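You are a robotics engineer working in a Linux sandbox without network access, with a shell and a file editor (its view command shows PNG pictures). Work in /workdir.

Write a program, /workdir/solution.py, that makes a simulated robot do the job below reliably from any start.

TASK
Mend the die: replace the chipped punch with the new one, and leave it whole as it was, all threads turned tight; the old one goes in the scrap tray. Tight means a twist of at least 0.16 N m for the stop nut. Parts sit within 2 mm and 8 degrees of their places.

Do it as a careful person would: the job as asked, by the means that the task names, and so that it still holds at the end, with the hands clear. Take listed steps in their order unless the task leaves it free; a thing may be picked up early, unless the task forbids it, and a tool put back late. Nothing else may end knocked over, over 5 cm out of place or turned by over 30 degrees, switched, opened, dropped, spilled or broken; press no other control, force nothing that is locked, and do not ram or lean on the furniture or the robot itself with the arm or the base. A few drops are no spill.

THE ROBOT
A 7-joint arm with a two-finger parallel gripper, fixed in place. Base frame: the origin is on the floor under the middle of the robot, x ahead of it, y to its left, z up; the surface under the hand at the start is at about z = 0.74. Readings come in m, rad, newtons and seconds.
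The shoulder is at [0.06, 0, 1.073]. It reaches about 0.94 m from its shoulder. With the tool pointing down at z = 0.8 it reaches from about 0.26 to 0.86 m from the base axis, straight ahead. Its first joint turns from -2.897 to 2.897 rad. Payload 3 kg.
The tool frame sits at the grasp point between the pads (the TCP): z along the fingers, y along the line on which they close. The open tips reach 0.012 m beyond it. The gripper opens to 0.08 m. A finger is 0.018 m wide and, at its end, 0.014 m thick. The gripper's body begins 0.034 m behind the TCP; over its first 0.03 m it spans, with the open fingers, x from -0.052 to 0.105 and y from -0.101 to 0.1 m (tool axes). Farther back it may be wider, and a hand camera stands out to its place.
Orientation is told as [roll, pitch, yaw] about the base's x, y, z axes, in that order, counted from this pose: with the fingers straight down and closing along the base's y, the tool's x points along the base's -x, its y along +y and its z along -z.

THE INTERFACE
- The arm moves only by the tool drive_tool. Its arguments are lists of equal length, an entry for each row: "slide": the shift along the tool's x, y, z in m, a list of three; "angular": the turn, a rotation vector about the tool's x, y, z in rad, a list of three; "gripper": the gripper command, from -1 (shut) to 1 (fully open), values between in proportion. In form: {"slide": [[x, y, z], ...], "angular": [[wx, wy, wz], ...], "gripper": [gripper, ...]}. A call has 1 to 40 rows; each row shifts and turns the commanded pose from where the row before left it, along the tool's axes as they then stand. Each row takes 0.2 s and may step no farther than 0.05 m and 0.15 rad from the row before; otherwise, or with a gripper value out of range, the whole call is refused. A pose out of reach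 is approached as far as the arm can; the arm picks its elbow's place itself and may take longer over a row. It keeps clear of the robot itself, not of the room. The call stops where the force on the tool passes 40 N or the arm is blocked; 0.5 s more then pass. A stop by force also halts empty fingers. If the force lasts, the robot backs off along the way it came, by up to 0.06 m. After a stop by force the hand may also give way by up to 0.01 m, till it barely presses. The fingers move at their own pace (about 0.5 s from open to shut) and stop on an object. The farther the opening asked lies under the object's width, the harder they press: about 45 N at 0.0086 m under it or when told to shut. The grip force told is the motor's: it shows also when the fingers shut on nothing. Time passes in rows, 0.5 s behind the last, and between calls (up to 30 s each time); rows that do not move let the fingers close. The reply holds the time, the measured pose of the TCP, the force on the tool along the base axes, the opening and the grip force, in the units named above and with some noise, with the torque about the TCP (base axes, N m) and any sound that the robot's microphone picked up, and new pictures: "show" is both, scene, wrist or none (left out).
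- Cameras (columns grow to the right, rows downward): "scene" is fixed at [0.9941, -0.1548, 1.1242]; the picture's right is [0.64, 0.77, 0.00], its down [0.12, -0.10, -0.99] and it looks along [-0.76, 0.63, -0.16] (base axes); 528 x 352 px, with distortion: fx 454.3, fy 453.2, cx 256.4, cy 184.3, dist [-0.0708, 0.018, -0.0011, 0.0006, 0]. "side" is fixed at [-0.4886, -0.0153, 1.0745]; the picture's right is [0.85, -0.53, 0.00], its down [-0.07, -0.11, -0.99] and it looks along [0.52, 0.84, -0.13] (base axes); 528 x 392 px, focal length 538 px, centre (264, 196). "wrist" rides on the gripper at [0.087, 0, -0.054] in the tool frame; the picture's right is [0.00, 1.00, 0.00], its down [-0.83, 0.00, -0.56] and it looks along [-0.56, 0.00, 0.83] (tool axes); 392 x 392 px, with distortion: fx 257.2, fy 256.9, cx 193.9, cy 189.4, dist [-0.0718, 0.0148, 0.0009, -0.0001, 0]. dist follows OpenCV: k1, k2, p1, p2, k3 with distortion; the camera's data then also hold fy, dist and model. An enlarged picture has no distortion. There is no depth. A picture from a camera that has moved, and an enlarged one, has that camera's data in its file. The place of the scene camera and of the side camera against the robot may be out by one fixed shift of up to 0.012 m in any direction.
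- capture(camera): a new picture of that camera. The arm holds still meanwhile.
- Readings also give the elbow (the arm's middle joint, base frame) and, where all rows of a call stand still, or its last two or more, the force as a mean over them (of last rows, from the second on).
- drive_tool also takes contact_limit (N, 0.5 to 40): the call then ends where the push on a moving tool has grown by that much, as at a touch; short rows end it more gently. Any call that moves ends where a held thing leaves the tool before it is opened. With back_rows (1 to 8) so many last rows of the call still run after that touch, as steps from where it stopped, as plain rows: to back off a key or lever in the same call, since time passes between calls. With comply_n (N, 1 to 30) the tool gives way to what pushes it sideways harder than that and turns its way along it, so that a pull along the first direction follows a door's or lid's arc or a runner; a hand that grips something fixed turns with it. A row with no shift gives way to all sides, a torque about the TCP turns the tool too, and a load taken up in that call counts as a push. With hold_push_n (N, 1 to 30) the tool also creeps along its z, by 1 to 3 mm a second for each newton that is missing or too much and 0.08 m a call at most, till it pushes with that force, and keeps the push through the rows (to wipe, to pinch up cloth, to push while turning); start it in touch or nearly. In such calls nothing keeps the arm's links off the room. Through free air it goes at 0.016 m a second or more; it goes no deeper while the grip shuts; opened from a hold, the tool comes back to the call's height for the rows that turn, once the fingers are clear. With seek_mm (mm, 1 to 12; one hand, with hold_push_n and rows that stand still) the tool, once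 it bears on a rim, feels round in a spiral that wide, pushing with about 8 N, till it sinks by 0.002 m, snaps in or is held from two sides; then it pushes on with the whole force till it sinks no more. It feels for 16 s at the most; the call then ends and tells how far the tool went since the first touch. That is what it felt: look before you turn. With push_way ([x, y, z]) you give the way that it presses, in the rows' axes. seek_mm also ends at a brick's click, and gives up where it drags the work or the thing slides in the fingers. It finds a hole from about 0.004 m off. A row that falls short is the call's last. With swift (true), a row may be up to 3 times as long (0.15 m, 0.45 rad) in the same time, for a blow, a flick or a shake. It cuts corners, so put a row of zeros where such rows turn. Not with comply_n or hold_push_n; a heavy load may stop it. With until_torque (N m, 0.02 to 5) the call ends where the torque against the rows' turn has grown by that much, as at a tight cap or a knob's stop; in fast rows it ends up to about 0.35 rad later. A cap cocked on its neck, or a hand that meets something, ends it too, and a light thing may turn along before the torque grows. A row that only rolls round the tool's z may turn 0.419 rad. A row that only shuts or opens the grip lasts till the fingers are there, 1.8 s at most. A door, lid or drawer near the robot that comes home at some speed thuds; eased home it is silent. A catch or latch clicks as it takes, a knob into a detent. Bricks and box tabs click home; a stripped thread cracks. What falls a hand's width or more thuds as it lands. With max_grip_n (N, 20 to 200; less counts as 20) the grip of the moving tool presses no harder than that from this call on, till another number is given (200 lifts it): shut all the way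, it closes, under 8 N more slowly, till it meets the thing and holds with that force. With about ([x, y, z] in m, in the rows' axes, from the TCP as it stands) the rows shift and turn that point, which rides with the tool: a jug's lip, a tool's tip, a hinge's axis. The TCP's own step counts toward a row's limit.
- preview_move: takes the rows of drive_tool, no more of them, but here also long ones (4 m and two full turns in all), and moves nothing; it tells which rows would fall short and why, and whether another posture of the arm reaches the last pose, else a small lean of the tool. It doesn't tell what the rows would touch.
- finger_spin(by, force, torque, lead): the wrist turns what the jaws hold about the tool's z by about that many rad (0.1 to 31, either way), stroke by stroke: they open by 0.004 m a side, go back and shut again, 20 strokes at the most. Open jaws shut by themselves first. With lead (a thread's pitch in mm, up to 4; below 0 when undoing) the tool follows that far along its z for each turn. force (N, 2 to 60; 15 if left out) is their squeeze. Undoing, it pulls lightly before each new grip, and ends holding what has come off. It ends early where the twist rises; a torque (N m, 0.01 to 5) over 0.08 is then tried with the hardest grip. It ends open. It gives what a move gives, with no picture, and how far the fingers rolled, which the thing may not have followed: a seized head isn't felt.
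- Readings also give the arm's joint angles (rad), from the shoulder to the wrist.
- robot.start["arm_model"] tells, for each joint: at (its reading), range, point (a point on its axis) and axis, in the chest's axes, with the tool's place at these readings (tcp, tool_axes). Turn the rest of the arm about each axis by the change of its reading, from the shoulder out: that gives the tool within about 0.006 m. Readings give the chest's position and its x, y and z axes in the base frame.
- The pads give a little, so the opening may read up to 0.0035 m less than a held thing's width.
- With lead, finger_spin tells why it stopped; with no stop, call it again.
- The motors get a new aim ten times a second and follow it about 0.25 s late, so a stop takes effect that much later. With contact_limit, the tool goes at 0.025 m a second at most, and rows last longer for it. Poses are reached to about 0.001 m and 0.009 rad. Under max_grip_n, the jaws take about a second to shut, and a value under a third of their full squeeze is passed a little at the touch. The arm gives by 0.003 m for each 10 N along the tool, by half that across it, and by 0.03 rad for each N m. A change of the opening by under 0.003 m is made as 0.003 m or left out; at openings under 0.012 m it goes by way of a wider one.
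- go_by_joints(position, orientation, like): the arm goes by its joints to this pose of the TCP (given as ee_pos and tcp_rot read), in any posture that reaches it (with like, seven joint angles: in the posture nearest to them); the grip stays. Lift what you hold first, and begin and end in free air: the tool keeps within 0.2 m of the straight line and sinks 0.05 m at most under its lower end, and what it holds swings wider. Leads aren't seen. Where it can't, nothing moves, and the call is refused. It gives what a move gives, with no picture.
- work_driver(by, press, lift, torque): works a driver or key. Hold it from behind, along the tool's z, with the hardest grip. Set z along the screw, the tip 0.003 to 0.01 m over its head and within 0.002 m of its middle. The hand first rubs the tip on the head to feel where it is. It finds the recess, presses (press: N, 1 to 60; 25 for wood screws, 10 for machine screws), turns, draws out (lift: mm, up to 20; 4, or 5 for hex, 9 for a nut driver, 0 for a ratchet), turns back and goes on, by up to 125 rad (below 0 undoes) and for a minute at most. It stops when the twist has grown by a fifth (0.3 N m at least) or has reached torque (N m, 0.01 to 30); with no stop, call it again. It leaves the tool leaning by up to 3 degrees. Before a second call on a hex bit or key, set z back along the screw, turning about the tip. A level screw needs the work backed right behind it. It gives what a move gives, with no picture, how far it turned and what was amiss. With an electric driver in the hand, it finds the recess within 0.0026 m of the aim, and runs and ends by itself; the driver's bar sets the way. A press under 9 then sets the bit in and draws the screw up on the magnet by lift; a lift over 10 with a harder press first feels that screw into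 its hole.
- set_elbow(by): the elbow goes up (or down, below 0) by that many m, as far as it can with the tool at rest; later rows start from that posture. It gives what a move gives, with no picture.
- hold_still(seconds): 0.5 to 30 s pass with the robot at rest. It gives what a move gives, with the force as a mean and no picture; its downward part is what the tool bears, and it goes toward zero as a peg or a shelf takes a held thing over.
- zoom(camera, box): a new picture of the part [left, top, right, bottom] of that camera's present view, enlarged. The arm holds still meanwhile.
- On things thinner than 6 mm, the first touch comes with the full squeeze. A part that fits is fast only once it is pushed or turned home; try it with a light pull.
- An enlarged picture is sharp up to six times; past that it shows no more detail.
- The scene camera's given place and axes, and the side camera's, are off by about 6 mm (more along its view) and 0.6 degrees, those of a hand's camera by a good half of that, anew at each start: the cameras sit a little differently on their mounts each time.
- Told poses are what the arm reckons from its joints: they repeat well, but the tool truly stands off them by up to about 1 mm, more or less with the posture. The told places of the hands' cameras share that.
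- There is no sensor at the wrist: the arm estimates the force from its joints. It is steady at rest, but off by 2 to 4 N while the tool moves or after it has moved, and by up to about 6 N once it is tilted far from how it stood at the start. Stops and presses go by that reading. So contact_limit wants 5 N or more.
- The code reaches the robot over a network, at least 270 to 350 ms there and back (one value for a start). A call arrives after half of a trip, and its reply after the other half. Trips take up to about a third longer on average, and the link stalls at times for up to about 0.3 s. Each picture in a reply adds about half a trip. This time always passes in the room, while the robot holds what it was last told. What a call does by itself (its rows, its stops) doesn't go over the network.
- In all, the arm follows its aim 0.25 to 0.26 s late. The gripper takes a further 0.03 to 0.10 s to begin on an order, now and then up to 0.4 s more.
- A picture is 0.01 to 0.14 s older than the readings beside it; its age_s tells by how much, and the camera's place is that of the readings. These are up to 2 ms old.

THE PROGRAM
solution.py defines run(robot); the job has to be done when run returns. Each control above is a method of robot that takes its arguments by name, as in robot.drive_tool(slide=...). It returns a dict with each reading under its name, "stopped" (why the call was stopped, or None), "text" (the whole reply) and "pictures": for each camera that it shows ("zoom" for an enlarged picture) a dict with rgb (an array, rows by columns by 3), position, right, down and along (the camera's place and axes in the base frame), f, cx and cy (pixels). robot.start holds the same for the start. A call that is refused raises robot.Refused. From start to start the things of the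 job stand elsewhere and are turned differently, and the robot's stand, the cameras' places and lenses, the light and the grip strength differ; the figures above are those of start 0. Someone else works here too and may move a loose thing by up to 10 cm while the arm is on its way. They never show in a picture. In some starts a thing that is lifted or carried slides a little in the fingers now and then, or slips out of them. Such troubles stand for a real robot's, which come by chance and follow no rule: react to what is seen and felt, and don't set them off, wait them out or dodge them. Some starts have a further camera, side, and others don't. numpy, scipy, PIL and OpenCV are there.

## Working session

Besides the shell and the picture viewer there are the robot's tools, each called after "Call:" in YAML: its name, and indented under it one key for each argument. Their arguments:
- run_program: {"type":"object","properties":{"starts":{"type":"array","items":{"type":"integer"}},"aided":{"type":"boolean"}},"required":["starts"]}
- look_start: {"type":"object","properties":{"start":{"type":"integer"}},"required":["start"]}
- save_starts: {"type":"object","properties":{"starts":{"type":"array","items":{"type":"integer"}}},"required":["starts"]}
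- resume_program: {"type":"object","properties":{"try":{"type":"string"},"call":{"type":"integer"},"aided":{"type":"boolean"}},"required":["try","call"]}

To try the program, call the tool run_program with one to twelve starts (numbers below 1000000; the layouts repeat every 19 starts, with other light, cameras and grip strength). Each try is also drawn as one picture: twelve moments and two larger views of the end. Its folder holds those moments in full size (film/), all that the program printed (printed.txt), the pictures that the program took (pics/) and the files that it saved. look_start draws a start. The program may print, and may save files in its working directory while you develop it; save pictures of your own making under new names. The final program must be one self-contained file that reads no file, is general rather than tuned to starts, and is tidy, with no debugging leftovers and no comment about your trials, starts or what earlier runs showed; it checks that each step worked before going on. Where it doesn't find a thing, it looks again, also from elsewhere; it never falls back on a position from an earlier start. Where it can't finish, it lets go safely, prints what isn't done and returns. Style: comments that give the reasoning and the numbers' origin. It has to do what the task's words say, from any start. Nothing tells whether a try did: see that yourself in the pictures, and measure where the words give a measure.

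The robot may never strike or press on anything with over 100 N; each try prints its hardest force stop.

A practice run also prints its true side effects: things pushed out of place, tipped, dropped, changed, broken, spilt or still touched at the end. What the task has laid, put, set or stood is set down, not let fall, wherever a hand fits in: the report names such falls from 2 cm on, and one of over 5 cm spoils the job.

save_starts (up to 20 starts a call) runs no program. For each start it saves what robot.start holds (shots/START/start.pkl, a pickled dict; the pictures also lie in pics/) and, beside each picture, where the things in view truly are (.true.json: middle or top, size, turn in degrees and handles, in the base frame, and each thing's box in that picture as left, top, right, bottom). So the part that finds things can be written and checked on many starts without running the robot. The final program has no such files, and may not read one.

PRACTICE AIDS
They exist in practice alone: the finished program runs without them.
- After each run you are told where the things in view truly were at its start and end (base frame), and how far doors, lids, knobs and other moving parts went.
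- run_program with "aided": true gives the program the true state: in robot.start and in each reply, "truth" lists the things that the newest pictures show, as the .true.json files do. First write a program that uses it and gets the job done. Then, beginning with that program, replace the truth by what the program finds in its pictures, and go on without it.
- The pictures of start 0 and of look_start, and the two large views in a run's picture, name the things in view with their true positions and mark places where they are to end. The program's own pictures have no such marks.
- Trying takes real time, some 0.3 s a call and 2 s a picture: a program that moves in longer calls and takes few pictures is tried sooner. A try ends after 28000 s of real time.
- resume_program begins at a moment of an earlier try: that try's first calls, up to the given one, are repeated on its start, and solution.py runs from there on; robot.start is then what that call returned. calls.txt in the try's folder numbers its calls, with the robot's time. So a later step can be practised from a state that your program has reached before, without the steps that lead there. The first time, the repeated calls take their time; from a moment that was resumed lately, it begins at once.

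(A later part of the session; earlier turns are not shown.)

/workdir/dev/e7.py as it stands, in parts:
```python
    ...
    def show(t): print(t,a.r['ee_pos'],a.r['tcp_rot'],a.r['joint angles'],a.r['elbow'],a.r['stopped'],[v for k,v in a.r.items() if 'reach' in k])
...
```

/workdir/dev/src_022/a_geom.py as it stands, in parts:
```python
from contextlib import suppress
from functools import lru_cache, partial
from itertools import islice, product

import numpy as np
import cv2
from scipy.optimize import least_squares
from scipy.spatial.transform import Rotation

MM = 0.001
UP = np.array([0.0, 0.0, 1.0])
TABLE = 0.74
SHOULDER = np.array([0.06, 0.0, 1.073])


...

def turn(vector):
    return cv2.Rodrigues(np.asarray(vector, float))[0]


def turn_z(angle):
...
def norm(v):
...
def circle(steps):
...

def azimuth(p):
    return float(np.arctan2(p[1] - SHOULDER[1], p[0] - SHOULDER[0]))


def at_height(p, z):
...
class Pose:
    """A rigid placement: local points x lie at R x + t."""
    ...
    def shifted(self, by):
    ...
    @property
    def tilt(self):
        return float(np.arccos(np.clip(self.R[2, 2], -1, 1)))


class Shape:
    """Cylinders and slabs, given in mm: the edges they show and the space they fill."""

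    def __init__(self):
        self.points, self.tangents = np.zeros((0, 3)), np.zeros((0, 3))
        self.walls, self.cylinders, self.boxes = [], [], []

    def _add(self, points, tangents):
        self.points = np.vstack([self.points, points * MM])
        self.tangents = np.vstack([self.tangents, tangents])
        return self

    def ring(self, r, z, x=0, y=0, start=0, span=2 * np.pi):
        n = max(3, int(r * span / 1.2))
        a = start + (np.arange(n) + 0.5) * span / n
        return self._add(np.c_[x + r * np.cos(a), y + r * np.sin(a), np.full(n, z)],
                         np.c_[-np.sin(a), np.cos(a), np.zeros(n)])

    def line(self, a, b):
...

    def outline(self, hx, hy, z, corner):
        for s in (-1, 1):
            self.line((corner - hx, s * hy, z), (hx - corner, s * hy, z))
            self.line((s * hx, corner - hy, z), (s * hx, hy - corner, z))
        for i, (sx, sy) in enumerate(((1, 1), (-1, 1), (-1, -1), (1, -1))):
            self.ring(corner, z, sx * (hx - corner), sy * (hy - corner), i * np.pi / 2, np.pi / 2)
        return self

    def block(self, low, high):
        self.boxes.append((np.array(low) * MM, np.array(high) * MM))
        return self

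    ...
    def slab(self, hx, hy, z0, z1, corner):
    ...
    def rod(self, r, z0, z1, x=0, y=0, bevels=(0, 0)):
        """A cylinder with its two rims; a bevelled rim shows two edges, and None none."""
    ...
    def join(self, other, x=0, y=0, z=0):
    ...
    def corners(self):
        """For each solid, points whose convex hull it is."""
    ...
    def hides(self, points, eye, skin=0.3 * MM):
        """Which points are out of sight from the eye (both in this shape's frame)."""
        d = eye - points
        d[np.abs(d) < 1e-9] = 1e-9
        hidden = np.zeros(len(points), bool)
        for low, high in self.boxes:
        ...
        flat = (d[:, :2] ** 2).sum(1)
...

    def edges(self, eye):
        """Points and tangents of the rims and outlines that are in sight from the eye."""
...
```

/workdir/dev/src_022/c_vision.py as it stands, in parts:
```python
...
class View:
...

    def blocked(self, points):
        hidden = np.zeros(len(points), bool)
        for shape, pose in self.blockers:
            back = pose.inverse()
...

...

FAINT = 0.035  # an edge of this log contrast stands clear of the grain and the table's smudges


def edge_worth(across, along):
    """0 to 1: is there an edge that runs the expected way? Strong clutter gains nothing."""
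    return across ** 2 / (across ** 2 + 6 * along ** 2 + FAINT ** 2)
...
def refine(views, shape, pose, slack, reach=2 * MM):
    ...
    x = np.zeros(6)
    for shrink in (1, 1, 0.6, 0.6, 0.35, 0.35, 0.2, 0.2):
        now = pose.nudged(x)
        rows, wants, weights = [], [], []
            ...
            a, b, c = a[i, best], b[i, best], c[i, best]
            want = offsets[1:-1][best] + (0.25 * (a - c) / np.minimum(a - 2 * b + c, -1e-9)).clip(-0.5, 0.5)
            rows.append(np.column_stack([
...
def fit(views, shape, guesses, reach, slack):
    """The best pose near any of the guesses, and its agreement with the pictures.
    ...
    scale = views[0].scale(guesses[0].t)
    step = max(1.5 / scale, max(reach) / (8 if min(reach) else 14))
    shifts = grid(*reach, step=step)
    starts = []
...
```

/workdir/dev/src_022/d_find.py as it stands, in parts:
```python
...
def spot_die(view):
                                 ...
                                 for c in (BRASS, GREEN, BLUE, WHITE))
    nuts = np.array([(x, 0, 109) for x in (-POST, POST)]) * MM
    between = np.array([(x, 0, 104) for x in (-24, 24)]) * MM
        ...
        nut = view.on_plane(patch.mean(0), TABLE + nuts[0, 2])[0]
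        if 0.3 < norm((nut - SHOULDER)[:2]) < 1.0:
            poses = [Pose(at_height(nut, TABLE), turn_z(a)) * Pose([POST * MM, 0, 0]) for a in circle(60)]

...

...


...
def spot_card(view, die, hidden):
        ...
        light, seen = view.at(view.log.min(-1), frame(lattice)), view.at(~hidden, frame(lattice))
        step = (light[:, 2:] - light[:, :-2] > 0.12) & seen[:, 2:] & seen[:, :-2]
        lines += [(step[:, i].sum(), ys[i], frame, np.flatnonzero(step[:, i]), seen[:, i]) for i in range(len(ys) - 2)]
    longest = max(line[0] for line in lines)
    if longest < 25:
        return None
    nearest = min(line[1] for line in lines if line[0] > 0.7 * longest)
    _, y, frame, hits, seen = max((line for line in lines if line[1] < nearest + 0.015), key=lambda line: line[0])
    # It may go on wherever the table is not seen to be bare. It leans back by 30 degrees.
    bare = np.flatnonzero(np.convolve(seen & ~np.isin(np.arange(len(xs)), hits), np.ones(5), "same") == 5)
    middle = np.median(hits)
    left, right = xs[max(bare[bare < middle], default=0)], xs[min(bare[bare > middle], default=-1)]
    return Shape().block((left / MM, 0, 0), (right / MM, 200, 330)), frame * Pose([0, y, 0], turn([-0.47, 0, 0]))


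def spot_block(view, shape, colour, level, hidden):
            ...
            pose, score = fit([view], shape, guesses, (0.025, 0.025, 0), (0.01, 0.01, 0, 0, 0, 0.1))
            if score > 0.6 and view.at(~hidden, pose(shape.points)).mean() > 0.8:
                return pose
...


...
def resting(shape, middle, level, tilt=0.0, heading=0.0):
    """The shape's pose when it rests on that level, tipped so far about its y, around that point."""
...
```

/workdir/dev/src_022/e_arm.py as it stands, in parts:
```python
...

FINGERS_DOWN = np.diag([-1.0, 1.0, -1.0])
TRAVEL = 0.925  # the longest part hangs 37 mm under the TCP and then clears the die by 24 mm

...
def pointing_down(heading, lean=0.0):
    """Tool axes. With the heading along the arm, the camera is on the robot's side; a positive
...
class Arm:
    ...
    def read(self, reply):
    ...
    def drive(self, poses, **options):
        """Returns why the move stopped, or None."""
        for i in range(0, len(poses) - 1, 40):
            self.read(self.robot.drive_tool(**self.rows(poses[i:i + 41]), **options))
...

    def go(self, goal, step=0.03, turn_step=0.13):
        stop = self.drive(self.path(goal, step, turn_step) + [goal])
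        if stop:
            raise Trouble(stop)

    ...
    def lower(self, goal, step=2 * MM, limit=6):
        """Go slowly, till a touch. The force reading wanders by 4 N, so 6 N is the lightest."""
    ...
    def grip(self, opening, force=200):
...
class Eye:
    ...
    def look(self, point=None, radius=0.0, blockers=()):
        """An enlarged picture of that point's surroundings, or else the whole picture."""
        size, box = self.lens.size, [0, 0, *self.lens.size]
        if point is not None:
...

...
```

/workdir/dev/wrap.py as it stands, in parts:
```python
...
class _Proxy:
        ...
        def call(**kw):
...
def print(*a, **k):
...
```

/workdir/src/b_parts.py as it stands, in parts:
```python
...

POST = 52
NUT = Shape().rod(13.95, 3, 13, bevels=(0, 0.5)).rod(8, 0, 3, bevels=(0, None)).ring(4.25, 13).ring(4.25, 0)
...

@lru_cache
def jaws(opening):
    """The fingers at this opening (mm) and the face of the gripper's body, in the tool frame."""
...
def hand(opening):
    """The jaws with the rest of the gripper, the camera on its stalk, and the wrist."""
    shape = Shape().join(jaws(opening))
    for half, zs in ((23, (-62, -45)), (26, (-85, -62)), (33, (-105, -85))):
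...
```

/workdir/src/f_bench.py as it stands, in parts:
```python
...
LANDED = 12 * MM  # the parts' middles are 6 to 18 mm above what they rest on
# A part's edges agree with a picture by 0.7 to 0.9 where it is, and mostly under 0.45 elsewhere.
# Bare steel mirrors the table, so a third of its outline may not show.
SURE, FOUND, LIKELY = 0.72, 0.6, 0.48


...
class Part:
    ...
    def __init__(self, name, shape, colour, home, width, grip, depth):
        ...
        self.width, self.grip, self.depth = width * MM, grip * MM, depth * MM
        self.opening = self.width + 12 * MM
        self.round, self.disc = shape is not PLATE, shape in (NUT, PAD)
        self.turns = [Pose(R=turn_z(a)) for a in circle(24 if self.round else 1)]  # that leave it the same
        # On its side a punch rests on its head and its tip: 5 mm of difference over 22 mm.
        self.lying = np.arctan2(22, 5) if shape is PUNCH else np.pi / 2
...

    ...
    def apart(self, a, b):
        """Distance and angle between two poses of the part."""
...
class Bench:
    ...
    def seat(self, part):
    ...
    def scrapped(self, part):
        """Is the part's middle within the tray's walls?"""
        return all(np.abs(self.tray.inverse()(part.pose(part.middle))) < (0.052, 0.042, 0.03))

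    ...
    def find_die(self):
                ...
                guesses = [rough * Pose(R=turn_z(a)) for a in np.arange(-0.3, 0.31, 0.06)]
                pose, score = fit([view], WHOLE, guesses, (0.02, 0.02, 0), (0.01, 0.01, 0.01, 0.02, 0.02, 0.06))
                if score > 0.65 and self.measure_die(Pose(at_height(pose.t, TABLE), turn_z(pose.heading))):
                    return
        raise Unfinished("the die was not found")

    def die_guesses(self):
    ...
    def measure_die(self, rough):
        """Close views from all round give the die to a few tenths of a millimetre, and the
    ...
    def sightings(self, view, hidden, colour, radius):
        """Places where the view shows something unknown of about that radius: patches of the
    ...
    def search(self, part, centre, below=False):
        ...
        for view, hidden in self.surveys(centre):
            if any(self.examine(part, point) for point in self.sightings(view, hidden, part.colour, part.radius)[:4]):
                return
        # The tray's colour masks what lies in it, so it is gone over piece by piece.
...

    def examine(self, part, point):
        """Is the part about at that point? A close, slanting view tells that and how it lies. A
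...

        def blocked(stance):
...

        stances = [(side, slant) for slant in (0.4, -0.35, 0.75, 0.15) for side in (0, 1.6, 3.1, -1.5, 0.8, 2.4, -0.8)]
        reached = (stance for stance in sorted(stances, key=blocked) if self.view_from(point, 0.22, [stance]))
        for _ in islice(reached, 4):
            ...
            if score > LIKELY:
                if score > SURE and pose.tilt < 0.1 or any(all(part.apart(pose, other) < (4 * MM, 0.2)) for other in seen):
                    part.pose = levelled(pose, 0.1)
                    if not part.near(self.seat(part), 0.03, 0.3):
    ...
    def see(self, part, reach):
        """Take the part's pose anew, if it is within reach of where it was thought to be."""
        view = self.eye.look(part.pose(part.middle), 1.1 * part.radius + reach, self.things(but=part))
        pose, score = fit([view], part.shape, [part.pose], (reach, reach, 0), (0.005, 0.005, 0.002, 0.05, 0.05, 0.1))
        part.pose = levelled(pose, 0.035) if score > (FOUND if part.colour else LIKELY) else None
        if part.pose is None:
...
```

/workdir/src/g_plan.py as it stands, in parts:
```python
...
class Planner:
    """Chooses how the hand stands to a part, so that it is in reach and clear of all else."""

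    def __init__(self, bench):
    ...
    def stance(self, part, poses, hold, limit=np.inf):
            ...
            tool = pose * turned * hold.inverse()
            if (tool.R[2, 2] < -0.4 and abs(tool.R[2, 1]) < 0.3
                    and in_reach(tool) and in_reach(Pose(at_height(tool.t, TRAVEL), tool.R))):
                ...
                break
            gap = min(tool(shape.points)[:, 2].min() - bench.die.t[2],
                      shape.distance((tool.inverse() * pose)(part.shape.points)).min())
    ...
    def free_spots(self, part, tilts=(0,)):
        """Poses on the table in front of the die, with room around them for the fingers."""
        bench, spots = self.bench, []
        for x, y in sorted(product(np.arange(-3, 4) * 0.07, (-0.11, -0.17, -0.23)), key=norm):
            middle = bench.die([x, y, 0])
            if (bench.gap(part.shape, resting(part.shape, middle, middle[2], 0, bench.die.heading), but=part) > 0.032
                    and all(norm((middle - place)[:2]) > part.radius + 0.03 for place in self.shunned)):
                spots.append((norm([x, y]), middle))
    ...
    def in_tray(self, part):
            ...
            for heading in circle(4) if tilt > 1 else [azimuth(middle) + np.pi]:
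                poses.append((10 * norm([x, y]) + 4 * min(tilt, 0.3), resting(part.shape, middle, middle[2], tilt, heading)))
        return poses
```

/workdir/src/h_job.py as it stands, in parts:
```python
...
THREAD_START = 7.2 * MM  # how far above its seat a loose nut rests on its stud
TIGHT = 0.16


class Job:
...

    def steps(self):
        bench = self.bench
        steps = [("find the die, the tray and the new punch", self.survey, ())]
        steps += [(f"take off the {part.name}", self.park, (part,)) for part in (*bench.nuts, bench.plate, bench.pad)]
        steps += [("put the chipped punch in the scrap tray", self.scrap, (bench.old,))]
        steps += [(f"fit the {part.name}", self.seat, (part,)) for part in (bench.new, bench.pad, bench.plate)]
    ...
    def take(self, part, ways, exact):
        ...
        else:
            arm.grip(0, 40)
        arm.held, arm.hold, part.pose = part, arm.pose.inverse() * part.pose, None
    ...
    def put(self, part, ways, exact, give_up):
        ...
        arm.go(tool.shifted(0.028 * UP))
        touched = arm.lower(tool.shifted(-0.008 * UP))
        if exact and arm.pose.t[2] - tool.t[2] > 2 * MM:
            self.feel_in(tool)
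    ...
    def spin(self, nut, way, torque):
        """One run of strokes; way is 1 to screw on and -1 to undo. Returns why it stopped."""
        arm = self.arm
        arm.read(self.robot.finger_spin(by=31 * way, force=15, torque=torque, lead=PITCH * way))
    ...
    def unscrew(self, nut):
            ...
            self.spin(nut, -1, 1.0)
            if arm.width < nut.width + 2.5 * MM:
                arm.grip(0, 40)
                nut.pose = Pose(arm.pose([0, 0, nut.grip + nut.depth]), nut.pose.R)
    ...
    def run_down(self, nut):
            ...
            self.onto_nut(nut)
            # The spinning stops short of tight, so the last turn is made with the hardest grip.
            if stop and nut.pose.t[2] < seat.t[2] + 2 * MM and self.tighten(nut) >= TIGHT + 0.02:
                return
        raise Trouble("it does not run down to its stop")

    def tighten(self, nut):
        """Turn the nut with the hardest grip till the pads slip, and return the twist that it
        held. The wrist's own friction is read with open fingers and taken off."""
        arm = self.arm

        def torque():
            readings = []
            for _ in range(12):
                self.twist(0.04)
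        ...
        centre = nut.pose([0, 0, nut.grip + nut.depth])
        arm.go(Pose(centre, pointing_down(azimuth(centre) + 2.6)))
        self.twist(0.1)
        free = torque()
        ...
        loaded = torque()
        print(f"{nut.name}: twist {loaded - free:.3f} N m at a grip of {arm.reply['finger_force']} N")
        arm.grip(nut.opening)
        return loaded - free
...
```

```bash
cd /workdir && python - <<'EOF'
def sub(p,a,b):
    p='src/'+p; s=open(p).read(); assert s.count(a)==1,(p,a,s.count(a)); open(p,'w').write(s.replace(a,b))

# ---- a_geom
f='a_geom.py'
sub(f,'''from contextlib import suppress
''','''"""Mend the die: take off its two stop nuts, the shank plate and the backing pad, put the chipped
punch in the scrap tray and the new one in its place, build the die up again and tighten the nuts.

The die and its parts are described as simple solids. Fitting their edges to enlarged pictures of
the hand camera gives their poses to a few tenths of a millimetre, and the same solids, with one
of the hand, tell which grips are clear. Each part is looked at before it is gripped, in the
fingers, and after it is set down; one that has been moved or has slipped is sought and taken anew.

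Lengths are in metres and angles in radians, unless said otherwise.
"""

from contextlib import suppress
''')
sub(f,'''import numpy as np
import cv2
''','''import cv2
import numpy as np
''')
sub(f,'''TABLE = 0.74
SHOULDER = np.array([0.06, 0.0, 1.073])
''','''TABLE = 0.74  # as told, and only a first guess: the die's foot gives the true level
SHOULDER = np.array([0.06, 0.0, 1.073])  # as told
''')
sub(f,'''def turn(vector):
    return''','''def turn(vector):
    """The matrix of a rotation vector."""
    return''')
sub(f,'''def azimuth(p):
''','''def azimuth(p):
    """The point's bearing from the shoulder."""
''')
sub(f,'''    def tilt(self):
''','''    def tilt(self):
        """Angle of the local z axis from the vertical."""
''')
sub(f,'''    """Cylinders and slabs, given in mm: the edges they show and the space they fill."""
''','''    """Cylinders and slabs: the edges they show and the space they fill. Built in mm, used in m."""
''')
sub(f,'''    def ring(self, r, z, x=0, y=0, start=0, span=2 * np.pi):
''','''    def ring(self, r, z, x=0, y=0, start=0, span=2 * np.pi):
        """A level circle or arc of edge points."""
''')
sub(f,'''    def outline(self, hx, hy, z, corner):
''','''    def outline(self, hx, hy, z, corner):
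        """A level rectangle of these half sizes, with rounded corners."""
''')
sub(f,'''    def block(self, low, high):
''','''    def block(self, low, high):
        """A solid between two corners that shows no edges."""
''')
sub(f,'''        """Which points are out of sight from the eye (both in this shape's frame)."""
''','''        """Which points are out of sight from the eye (both in this shape's frame). The solids
        shrink by the skin, so that they don't hide their own edges."""
''')

# ---- b_parts
f='b_parts.py'
s=open('src/'+f).read()
old=s[s.index('POST = 52'):s.index('@lru_cache\ndef jaws')]
sub(f,old,'''POST = 52  # from the die's middle to each guide post

NUT = Shape().rod(13.95, 3, 13, bevels=(0, 0.5)).rod(8, 0, 3, bevels=(0, None)).ring(4.25, 13).ring(4.25, 0)
PAD = Shape().rod(17, 0, 12, bevels=(0, 0.6)).ring(13.5, 0)  # the ring is its recess for the punch's head
PUNCH = Shape().rod(13, 22, 36, bevels=(0, 1)).rod(8, 0, 22, bevels=(1, None))
PLATE = (Shape().slab(67.8, 19.8, 0, 10, 6).rod(9.9, 10, 33.6, bevels=(0, 1))
         .ring(7.1, 10, POST).ring(7.1, 10, -POST))

# What stays in place: the base, the punch plate on its springs, and the posts with their studs.
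FRAME = Shape().slab(91.7, 39.7, 0, 16.7, 3).slab(68, 20, 58, 67.9, 6)
for _s in (-1, 1):
    FRAME.rod(7, 68, 100.5, _s * POST, bevels=(None, 0)).rod(3.9, 100.5, 114, _s * POST, bevels=(None, 0.9))
    FRAME.cylinders.append(np.array([_s * POST, 0, 17, 58, 12.5]) * MM)  # spring
    FRAME.ring(5.5, 21.8, _s * 80, 27).ring(5.5, 21.8, _s * 80, -27)  # bolt heads
FRAME.cylinders.append(np.array([0, 0, 17, 40, 18]) * MM)  # die ring
WHOLE = Shape().join(FRAME).join(PAD, z=78).join(PLATE, z=90).join(NUT, POST, z=101).join(NUT, -POST, z=101)

STAND = Shape().slab(58, 25, 0, 22, 2)  # the wooden block for spare punches
TRAY = Shape().outline(55, 45, 30, 7).outline(52, 42, 30, 4).outline(55, 45, 0, 7)
TRAY.block((-53, -43, 0), (53, 43, 4))
for _s in (-1, 1):
    TRAY.block((_s * 53.5 - 1.5, -42, 0), (_s * 53.5 + 1.5, 42, 30))
    TRAY.block((-52, _s * 43.5 - 1.5, 0), (52, _s * 43.5 + 1.5, 30))


''')
sub(f,'''    """The jaws with the rest of the gripper, the camera on its stalk, and the wrist."""
''','''    """The jaws with the rest of the gripper, its camera and the wrist: the told sizes, with the
    finer ones taken from pictures of the fixed cameras."""
''')

# ---- c_vision
f='c_vision.py'
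sub(f,'''    def blocked(self, points):
''','''    def blocked(self, points):
        """Which points lie behind a known thing, taken a little larger for its pose's error."""
''')
sub(f,'''    for shrink in (1, 1, 0.6, 0.6, 0.35, 0.35, 0.2, 0.2):
''','''    # Each edge point looks along its normal for the best edge, ever closer by, and a weighted
    # least-squares step moves the shape there. Far-off and weak edges count for little.
    for shrink in (1, 1, 0.6, 0.6, 0.35, 0.35, 0.2, 0.2):
''')
sub(f,'''            want = offsets[1:-1][best] + (0.25''','''            # A parabola through the peak and its neighbours places it between the samples.
            want = offsets[1:-1][best] + (0.25''')
sub(f,'''    step = max(1.5 / scale, max(reach) / (8 if min(reach) else 14))
''','''    step = max(1.5 / scale, max(reach) / 14)  # an edge's width, or what keeps the lattice small
''')

# ---- d_find
f='d_find.py'
sub(f,'''    nuts = np.array([(x, 0, 109)''','''    # Probes, in the die's frame.
    nuts = np.array([(x, 0, 109)''')
sub(f,'''        if 0.3 < norm((nut - SHOULDER)[:2]) < 1.0:
''','''        if 0.3 < norm((nut - SHOULDER)[:2]) < 1.0:  # about within the arm's reach
''')
sub(f,'''        step = (light[:, 2:] - light[:, :-2] > 0.12) & seen[:, 2:] & seen[:, :-2]
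        lines += [(step[:, i].sum(), ys[i], frame, np.flatnonzero(step[:, i]), seen[:, i]) for i in range(len(ys) - 2)]
    longest = max(line[0] for line in lines)
    if longest < 25:
''','''        step = (light[:, 2:] - light[:, :-2] > 0.12) & seen[:, 2:] & seen[:, :-2]
        lines += [(step[:, i].sum(), ys[i], frame, np.flatnonzero(step[:, i]), seen[:, i])
                  for i in range(len(ys) - 2)]
    longest = max(line[0] for line in lines)
    if longest < 25:  # 0.1 m
''')
sub(f,'''    # It may go on wherever the table is not seen to be bare. It leans back by 30 degrees.
''','''    # It may go on wherever the table is not seen to be bare. It is about 0.3 m high and leans
    # back by 30 degrees; the block is a little taller and steeper, to be safe.
''')
sub(f,'''    return Shape().block((left / MM, 0, 0), (right / MM, 200, 330)), frame * Pose([0, y, 0], turn([-0.47, 0, 0]))
''','''    card = Shape().block((left / MM, 0, 0), (right / MM, 200, 330))
    return card, frame * Pose([0, y, 0], turn([-0.47, 0, 0]))
''')
sub(f,'''            if score > 0.6 and''','''            if score > FOUND and''')
sub('c_vision.py','''FAINT = 0.035  # an edge of this log contrast stands clear of the grain and the table's smudges
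''','''FAINT = 0.035  # an edge of this log contrast stands clear of the grain and the table's smudges
# A shape's edges agree with a picture by 0.7 to 0.9 where it is, and mostly under 0.45 elsewhere.
# Bare steel mirrors the table, so a third of its outline may not show.
SURE, FOUND, LIKELY = 0.72, 0.6, 0.48
''')

# ---- e_arm
f='e_arm.py'
sub(f,'''FINGERS_DOWN = np.diag([-1.0, 1.0, -1.0])
''','''FINGERS_DOWN = np.diag([-1.0, 1.0, -1.0])  # the tool's axes at roll, pitch and yaw 0
''')
sub(f,'''        """Returns why the move stopped, or None."""
''','''        """Go through the poses, 40 rows a call. Returns why the move stopped, or None."""
''')
sub(f,'''    def go(self, goal, step=0.03, turn_step=0.13):
''','''    def go(self, goal, step=0.03, turn_step=0.13):
        """A straight move through free air, with a last row to settle."""
''')
sub(f,'''        """An enlarged picture of that point's surroundings, or else the whole picture."""
''','''        """An enlarged picture of that point's surroundings (six times at most, past which it
        shows no more), or else the whole picture."""
''')

# ---- f_bench
f='f_bench.py'
sub(f,'''# A part's edges agree with a picture by 0.7 to 0.9 where it is, and mostly under 0.45 elsewhere.
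# Bare steel mirrors the table, so a third of its outline may not show.
SURE, FOUND, LIKELY = 0.72, 0.6, 0.48
''','''DIE_FOUND = 0.65  # agreement for the whole die: a wrong heading still matches many of its edges
''')
s=open('src/'+f).read(); assert s.count('score > 0.65')==2; open('src/'+f,'w').write(s.replace('score > 0.65','score > DIE_FOUND'))
sub(f,'''                pose, score = fit([view], WHOLE, guesses, (0.02, 0.02, 0), (0.01, 0.01, 0.01, 0.02, 0.02, 0.06))
                if score > DIE_FOUND and self.measure_die(Pose(at_height(pose.t, TABLE), turn_z(pose.heading))):
                    return
''','''                pose, score = fit([view], WHOLE, guesses, (0.02, 0.02, 0), (0.01, 0.01, 0.01, 0.02, 0.02, 0.06))
                upright = Pose(at_height(pose.t, TABLE), turn_z(pose.heading))
                if score > DIE_FOUND and self.measure_die(upright):
                    return
''')
sub(f,'''        self.opening = self.width + 12 * MM
''','''        self.opening = self.width + 12 * MM  # 6 mm a side is clear of the part and of the posts
''')
sub(f,'''        self.turns = [Pose(R=turn_z(a)) for a in circle(24 if self.round else 1)]  # that leave it the same
''','''        self.turns = [Pose(R=turn_z(a)) for a in circle(24 if self.round else 1)]  # that leave it alike
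''')
sub(f,'''        """Is the part's middle within the tray's walls?"""''','''        """Is the part's middle within the tray's inner walls?"""''')
sub(f,'''        stances = [(side, slant) for slant in (0.4, -0.35, 0.75, 0.15) for side in (0, 1.6, 3.1, -1.5, 0.8, 2.4, -0.8)]
''','''        sides = (0, 1.6, 3.1, -1.5, 0.8, 2.4, -0.8)
        stances = [(side, slant) for slant in (0.4, -0.35, 0.75, 0.15) for side in sides]
''')
sub(f,'''                if score > SURE and pose.tilt < 0.1 or any(all(part.apart(pose, other) < (4 * MM, 0.2)) for other in seen):
''','''                confirmed = any(all(part.apart(pose, other) < (4 * MM, 0.2)) for other in seen)
                if confirmed or (score > SURE and pose.tilt < 0.1):
''')
sub(f,'''        """Take the part's pose anew, if it is within reach of where it was thought to be."""
''','''        """Measure the part's pose anew. It is lost unless within reach of where it was thought."""
''')

# ---- g_plan
f='g_plan.py'
sub(f,'''    """Chooses how the hand stands to a part, so that it is in reach and clear of all else."""
''','''    """Chooses how the hand stands to a part, so that it is in reach and clear of all else. Costs
    rank the choices, with a radian of lean as their unit."""
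''')
sub(f,'''            if (tool.R[2, 2] < -0.4 and''','''            # Leaning by 66 degrees at most, with the two fingers about level.
            if (tool.R[2, 2] < -0.4 and''')
sub(f,'''            gap = min(tool(shape.points)''','''            # The arm truly stands up to 1 mm off its told pose, so it needs 1.2 mm of room.
            gap = min(tool(shape.points)''')
sub(f,'''        """Poses on the table in front of the die, with room around them for the fingers."""
''','''        """Poses on the table in front of the die, with room around them for an open finger
        (6 mm of play and 26 mm of finger)."""
''')
sub(f,'''            if (bench.gap(part.shape, resting(part.shape, middle, middle[2], 0, bench.die.heading), but=part) > 0.032
''','''            standing = resting(part.shape, middle, middle[2], 0, bench.die.heading)
            if (bench.gap(part.shape, standing, but=part) > 0.032
''')
sub(f,'''                poses.append((10 * norm([x, y]) + 4 * min(tilt, 0.3), resting(part.shape, middle, middle[2], tilt, heading)))
''','''                cost = 10 * norm([x, y]) + 4 * min(tilt, 0.3)
                poses.append((cost, resting(part.shape, middle, middle[2], tilt, heading)))
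''')

# ---- h_job
f='h_job.py'
sub(f,'''TIGHT = 0.16
''','''TIGHT = 0.16  # N m, as the task asks
FIRM = 40  # N of grip: holds every part well, and the pads keep their shape
''')
s=open('src/'+f).read(); assert s.count('arm.grip(0, 40)')==2; open('src/'+f,'w').write(s.replace('arm.grip(0, 40)','arm.grip(0, FIRM)').replace("FIRM = 40  # N of grip: holds every part well, and the pads keep their shape","FIRM = 40  # N of grip for carrying: nearly all there is, but it closes gently on the part"))
sub(f,'''    def steps(self):
        bench = self.bench
''','''    def steps(self):
        """Name, method and arguments of each step. The die is built up as its card shows."""
        bench = self.bench
''')
sub(f,'''        touched = arm.lower(tool.shifted(-0.008 * UP))
''','''        touched = arm.lower(tool.shifted(-0.008 * UP))  # the touch ends it, so nothing is let fall
''')
sub(f,'''        """One run of strokes; way is 1 to screw on and -1 to undo. Returns why it stopped."""
''','''        """One run of strokes, the longest there is; way is 1 to screw on and -1 to undo. The light
        grip lets the nut find its own way on the thread. Returns why it stopped."""
''')
sub(f,'''            if arm.width < nut.width + 2.5 * MM:
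''','''            if arm.width < nut.width + 2.5 * MM:  # the strokes end shut only on what has come off
''')
sub(f,'''            # The spinning stops short of tight, so the last turn is made with the hardest grip.
            if stop and nut.pose.t[2] < seat.t[2] + 2 * MM and self.tighten(nut) >= TIGHT + 0.02:
                return
''','''            # The spinning stops short of tight, so the last turn is made with the hardest grip.
            # The torque reading is rough; a low one only means that the nut is turned once more.
            if stop and nut.pose.t[2] < seat.t[2] + 2 * MM:
                held = self.tighten(nut)
                if held >= TIGHT + 0.02:
                    print(f"The {nut.name} is tight: it holds {held:.2f} N m.")
                    return
''')
sub(f,'''        print(f"{nut.name}: twist {loaded - free:.3f} N m at a grip of {arm.reply['finger_force']} N")
''','')
sub(f,'''        def torque():
            readings''','''        def torque():
            """The mean over half a radian, since the reading ripples as the joint turns."""
            readings''')
sub(f,'''        arm.go(Pose(centre, pointing_down(azimuth(centre) + 2.6)))
''','''        arm.go(Pose(centre, pointing_down(azimuth(centre) + 2.6)))  # wound back for the 2.6 rad to come
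''')
EOF
./mk.sh; awk 'length>116{print FILENAME":"FNR": "length}' src/*.py; grep -n "fit(\[" src/*.py | grep -oE "\([^()]*\), (\([^()]*\)|\[0.01\].*)\)$" ; python - <<'EOF'
import ast,re
s=open('/workdir/solution.py').read(); t=ast.parse(s)
names=[n.name for n in ast.walk(t) if isinstance(n,(ast.FunctionDef,ast.ClassDef))]+re.findall(r'^([A-Z_]+) =',s,re.M)
print('unused:',[n for n in names if len(re.findall(r'\b'+n+r'\b',s))<2])
EOF
```

```text
1517 solution.py
src/f_bench.py:214: 118
src/f_bench.py:286: 117
src/h_job.py:23: 118
(0.025, 0.025, 0), (0.01, 0.01, 0, 0, 0, 0.1))
(0.02, 0.02, 0), (0.01, 0.01, 0.01, 0.02, 0.02, 0.06))
(0.014, 0.014, 0.01), [0.01] * 3 + [0.03] * 3)
(3 * MM, 3 * MM, 0), (2 * MM, 2 * MM, MM, 0.003, 0.003, 0.01))
(0.022, 0.022, 0), (0.005, 0.005, rise, 0.1, 0.1, 0.1))
(reach, reach, 0), (0.005, 0.005, 0.002, 0.05, 0.05, 0.1))
(0, 0, 8 * MM), (MM, MM, 3 * MM, 0.05, 0.05, 0.05))
(0.008, 0.008, 0), (0.01, 0.01, 0, 0, 0, 0.05))
(0, 0, 8 * MM), (0.3 * MM, 0.3 * MM, 3 * MM, 0, 0, 0))
unused: ['__call__', '__mul__']
```

```bash
cd /workdir && python - <<'EOF'
def sub(p,a,b):
    p='src/'+p; s=open(p).read(); assert s.count(a)==1,(p,a,s.count(a)); open(p,'w').write(s.replace(a,b))
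sub('c_vision.py','''    step = max(1.5 / scale, max(reach) / 14)  # an edge's width, or what keeps the lattice small
''','''    # Steps of an edge's width, or coarser ones that keep the lattice to a few thousand shifts.
    step = max(1.5 / scale, max(reach) / (8 if min(reach) else 14))
''')
sub('f_bench.py','''            if any(self.examine(part, point) for point in self.sightings(view, hidden, part.colour, part.radius)[:4]):
''','''            points = self.sightings(view, hidden, part.colour, part.radius)
            if any(self.examine(part, point) for point in points[:4]):
''')
sub('f_bench.py','''        pose, score = fit([view], part.shape, [part.pose], (reach, reach, 0), (0.005, 0.005, 0.002, 0.05, 0.05, 0.1))
''','''        slack = (0.005, 0.005, 0.002, 0.05, 0.05, 0.1)
        pose, score = fit([view], part.shape, [part.pose], (reach, reach, 0), slack)
''')
sub('h_job.py','''        steps += [(f"take off the {part.name}", self.park, (part,)) for part in (*bench.nuts, bench.plate, bench.pad)]
''','''        above = (*bench.nuts, bench.plate, bench.pad)
        steps += [(f"take off the {part.name}", self.park, (part,)) for part in above]
''')
EOF
./mk.sh
```

```text
1521 solution.py
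```

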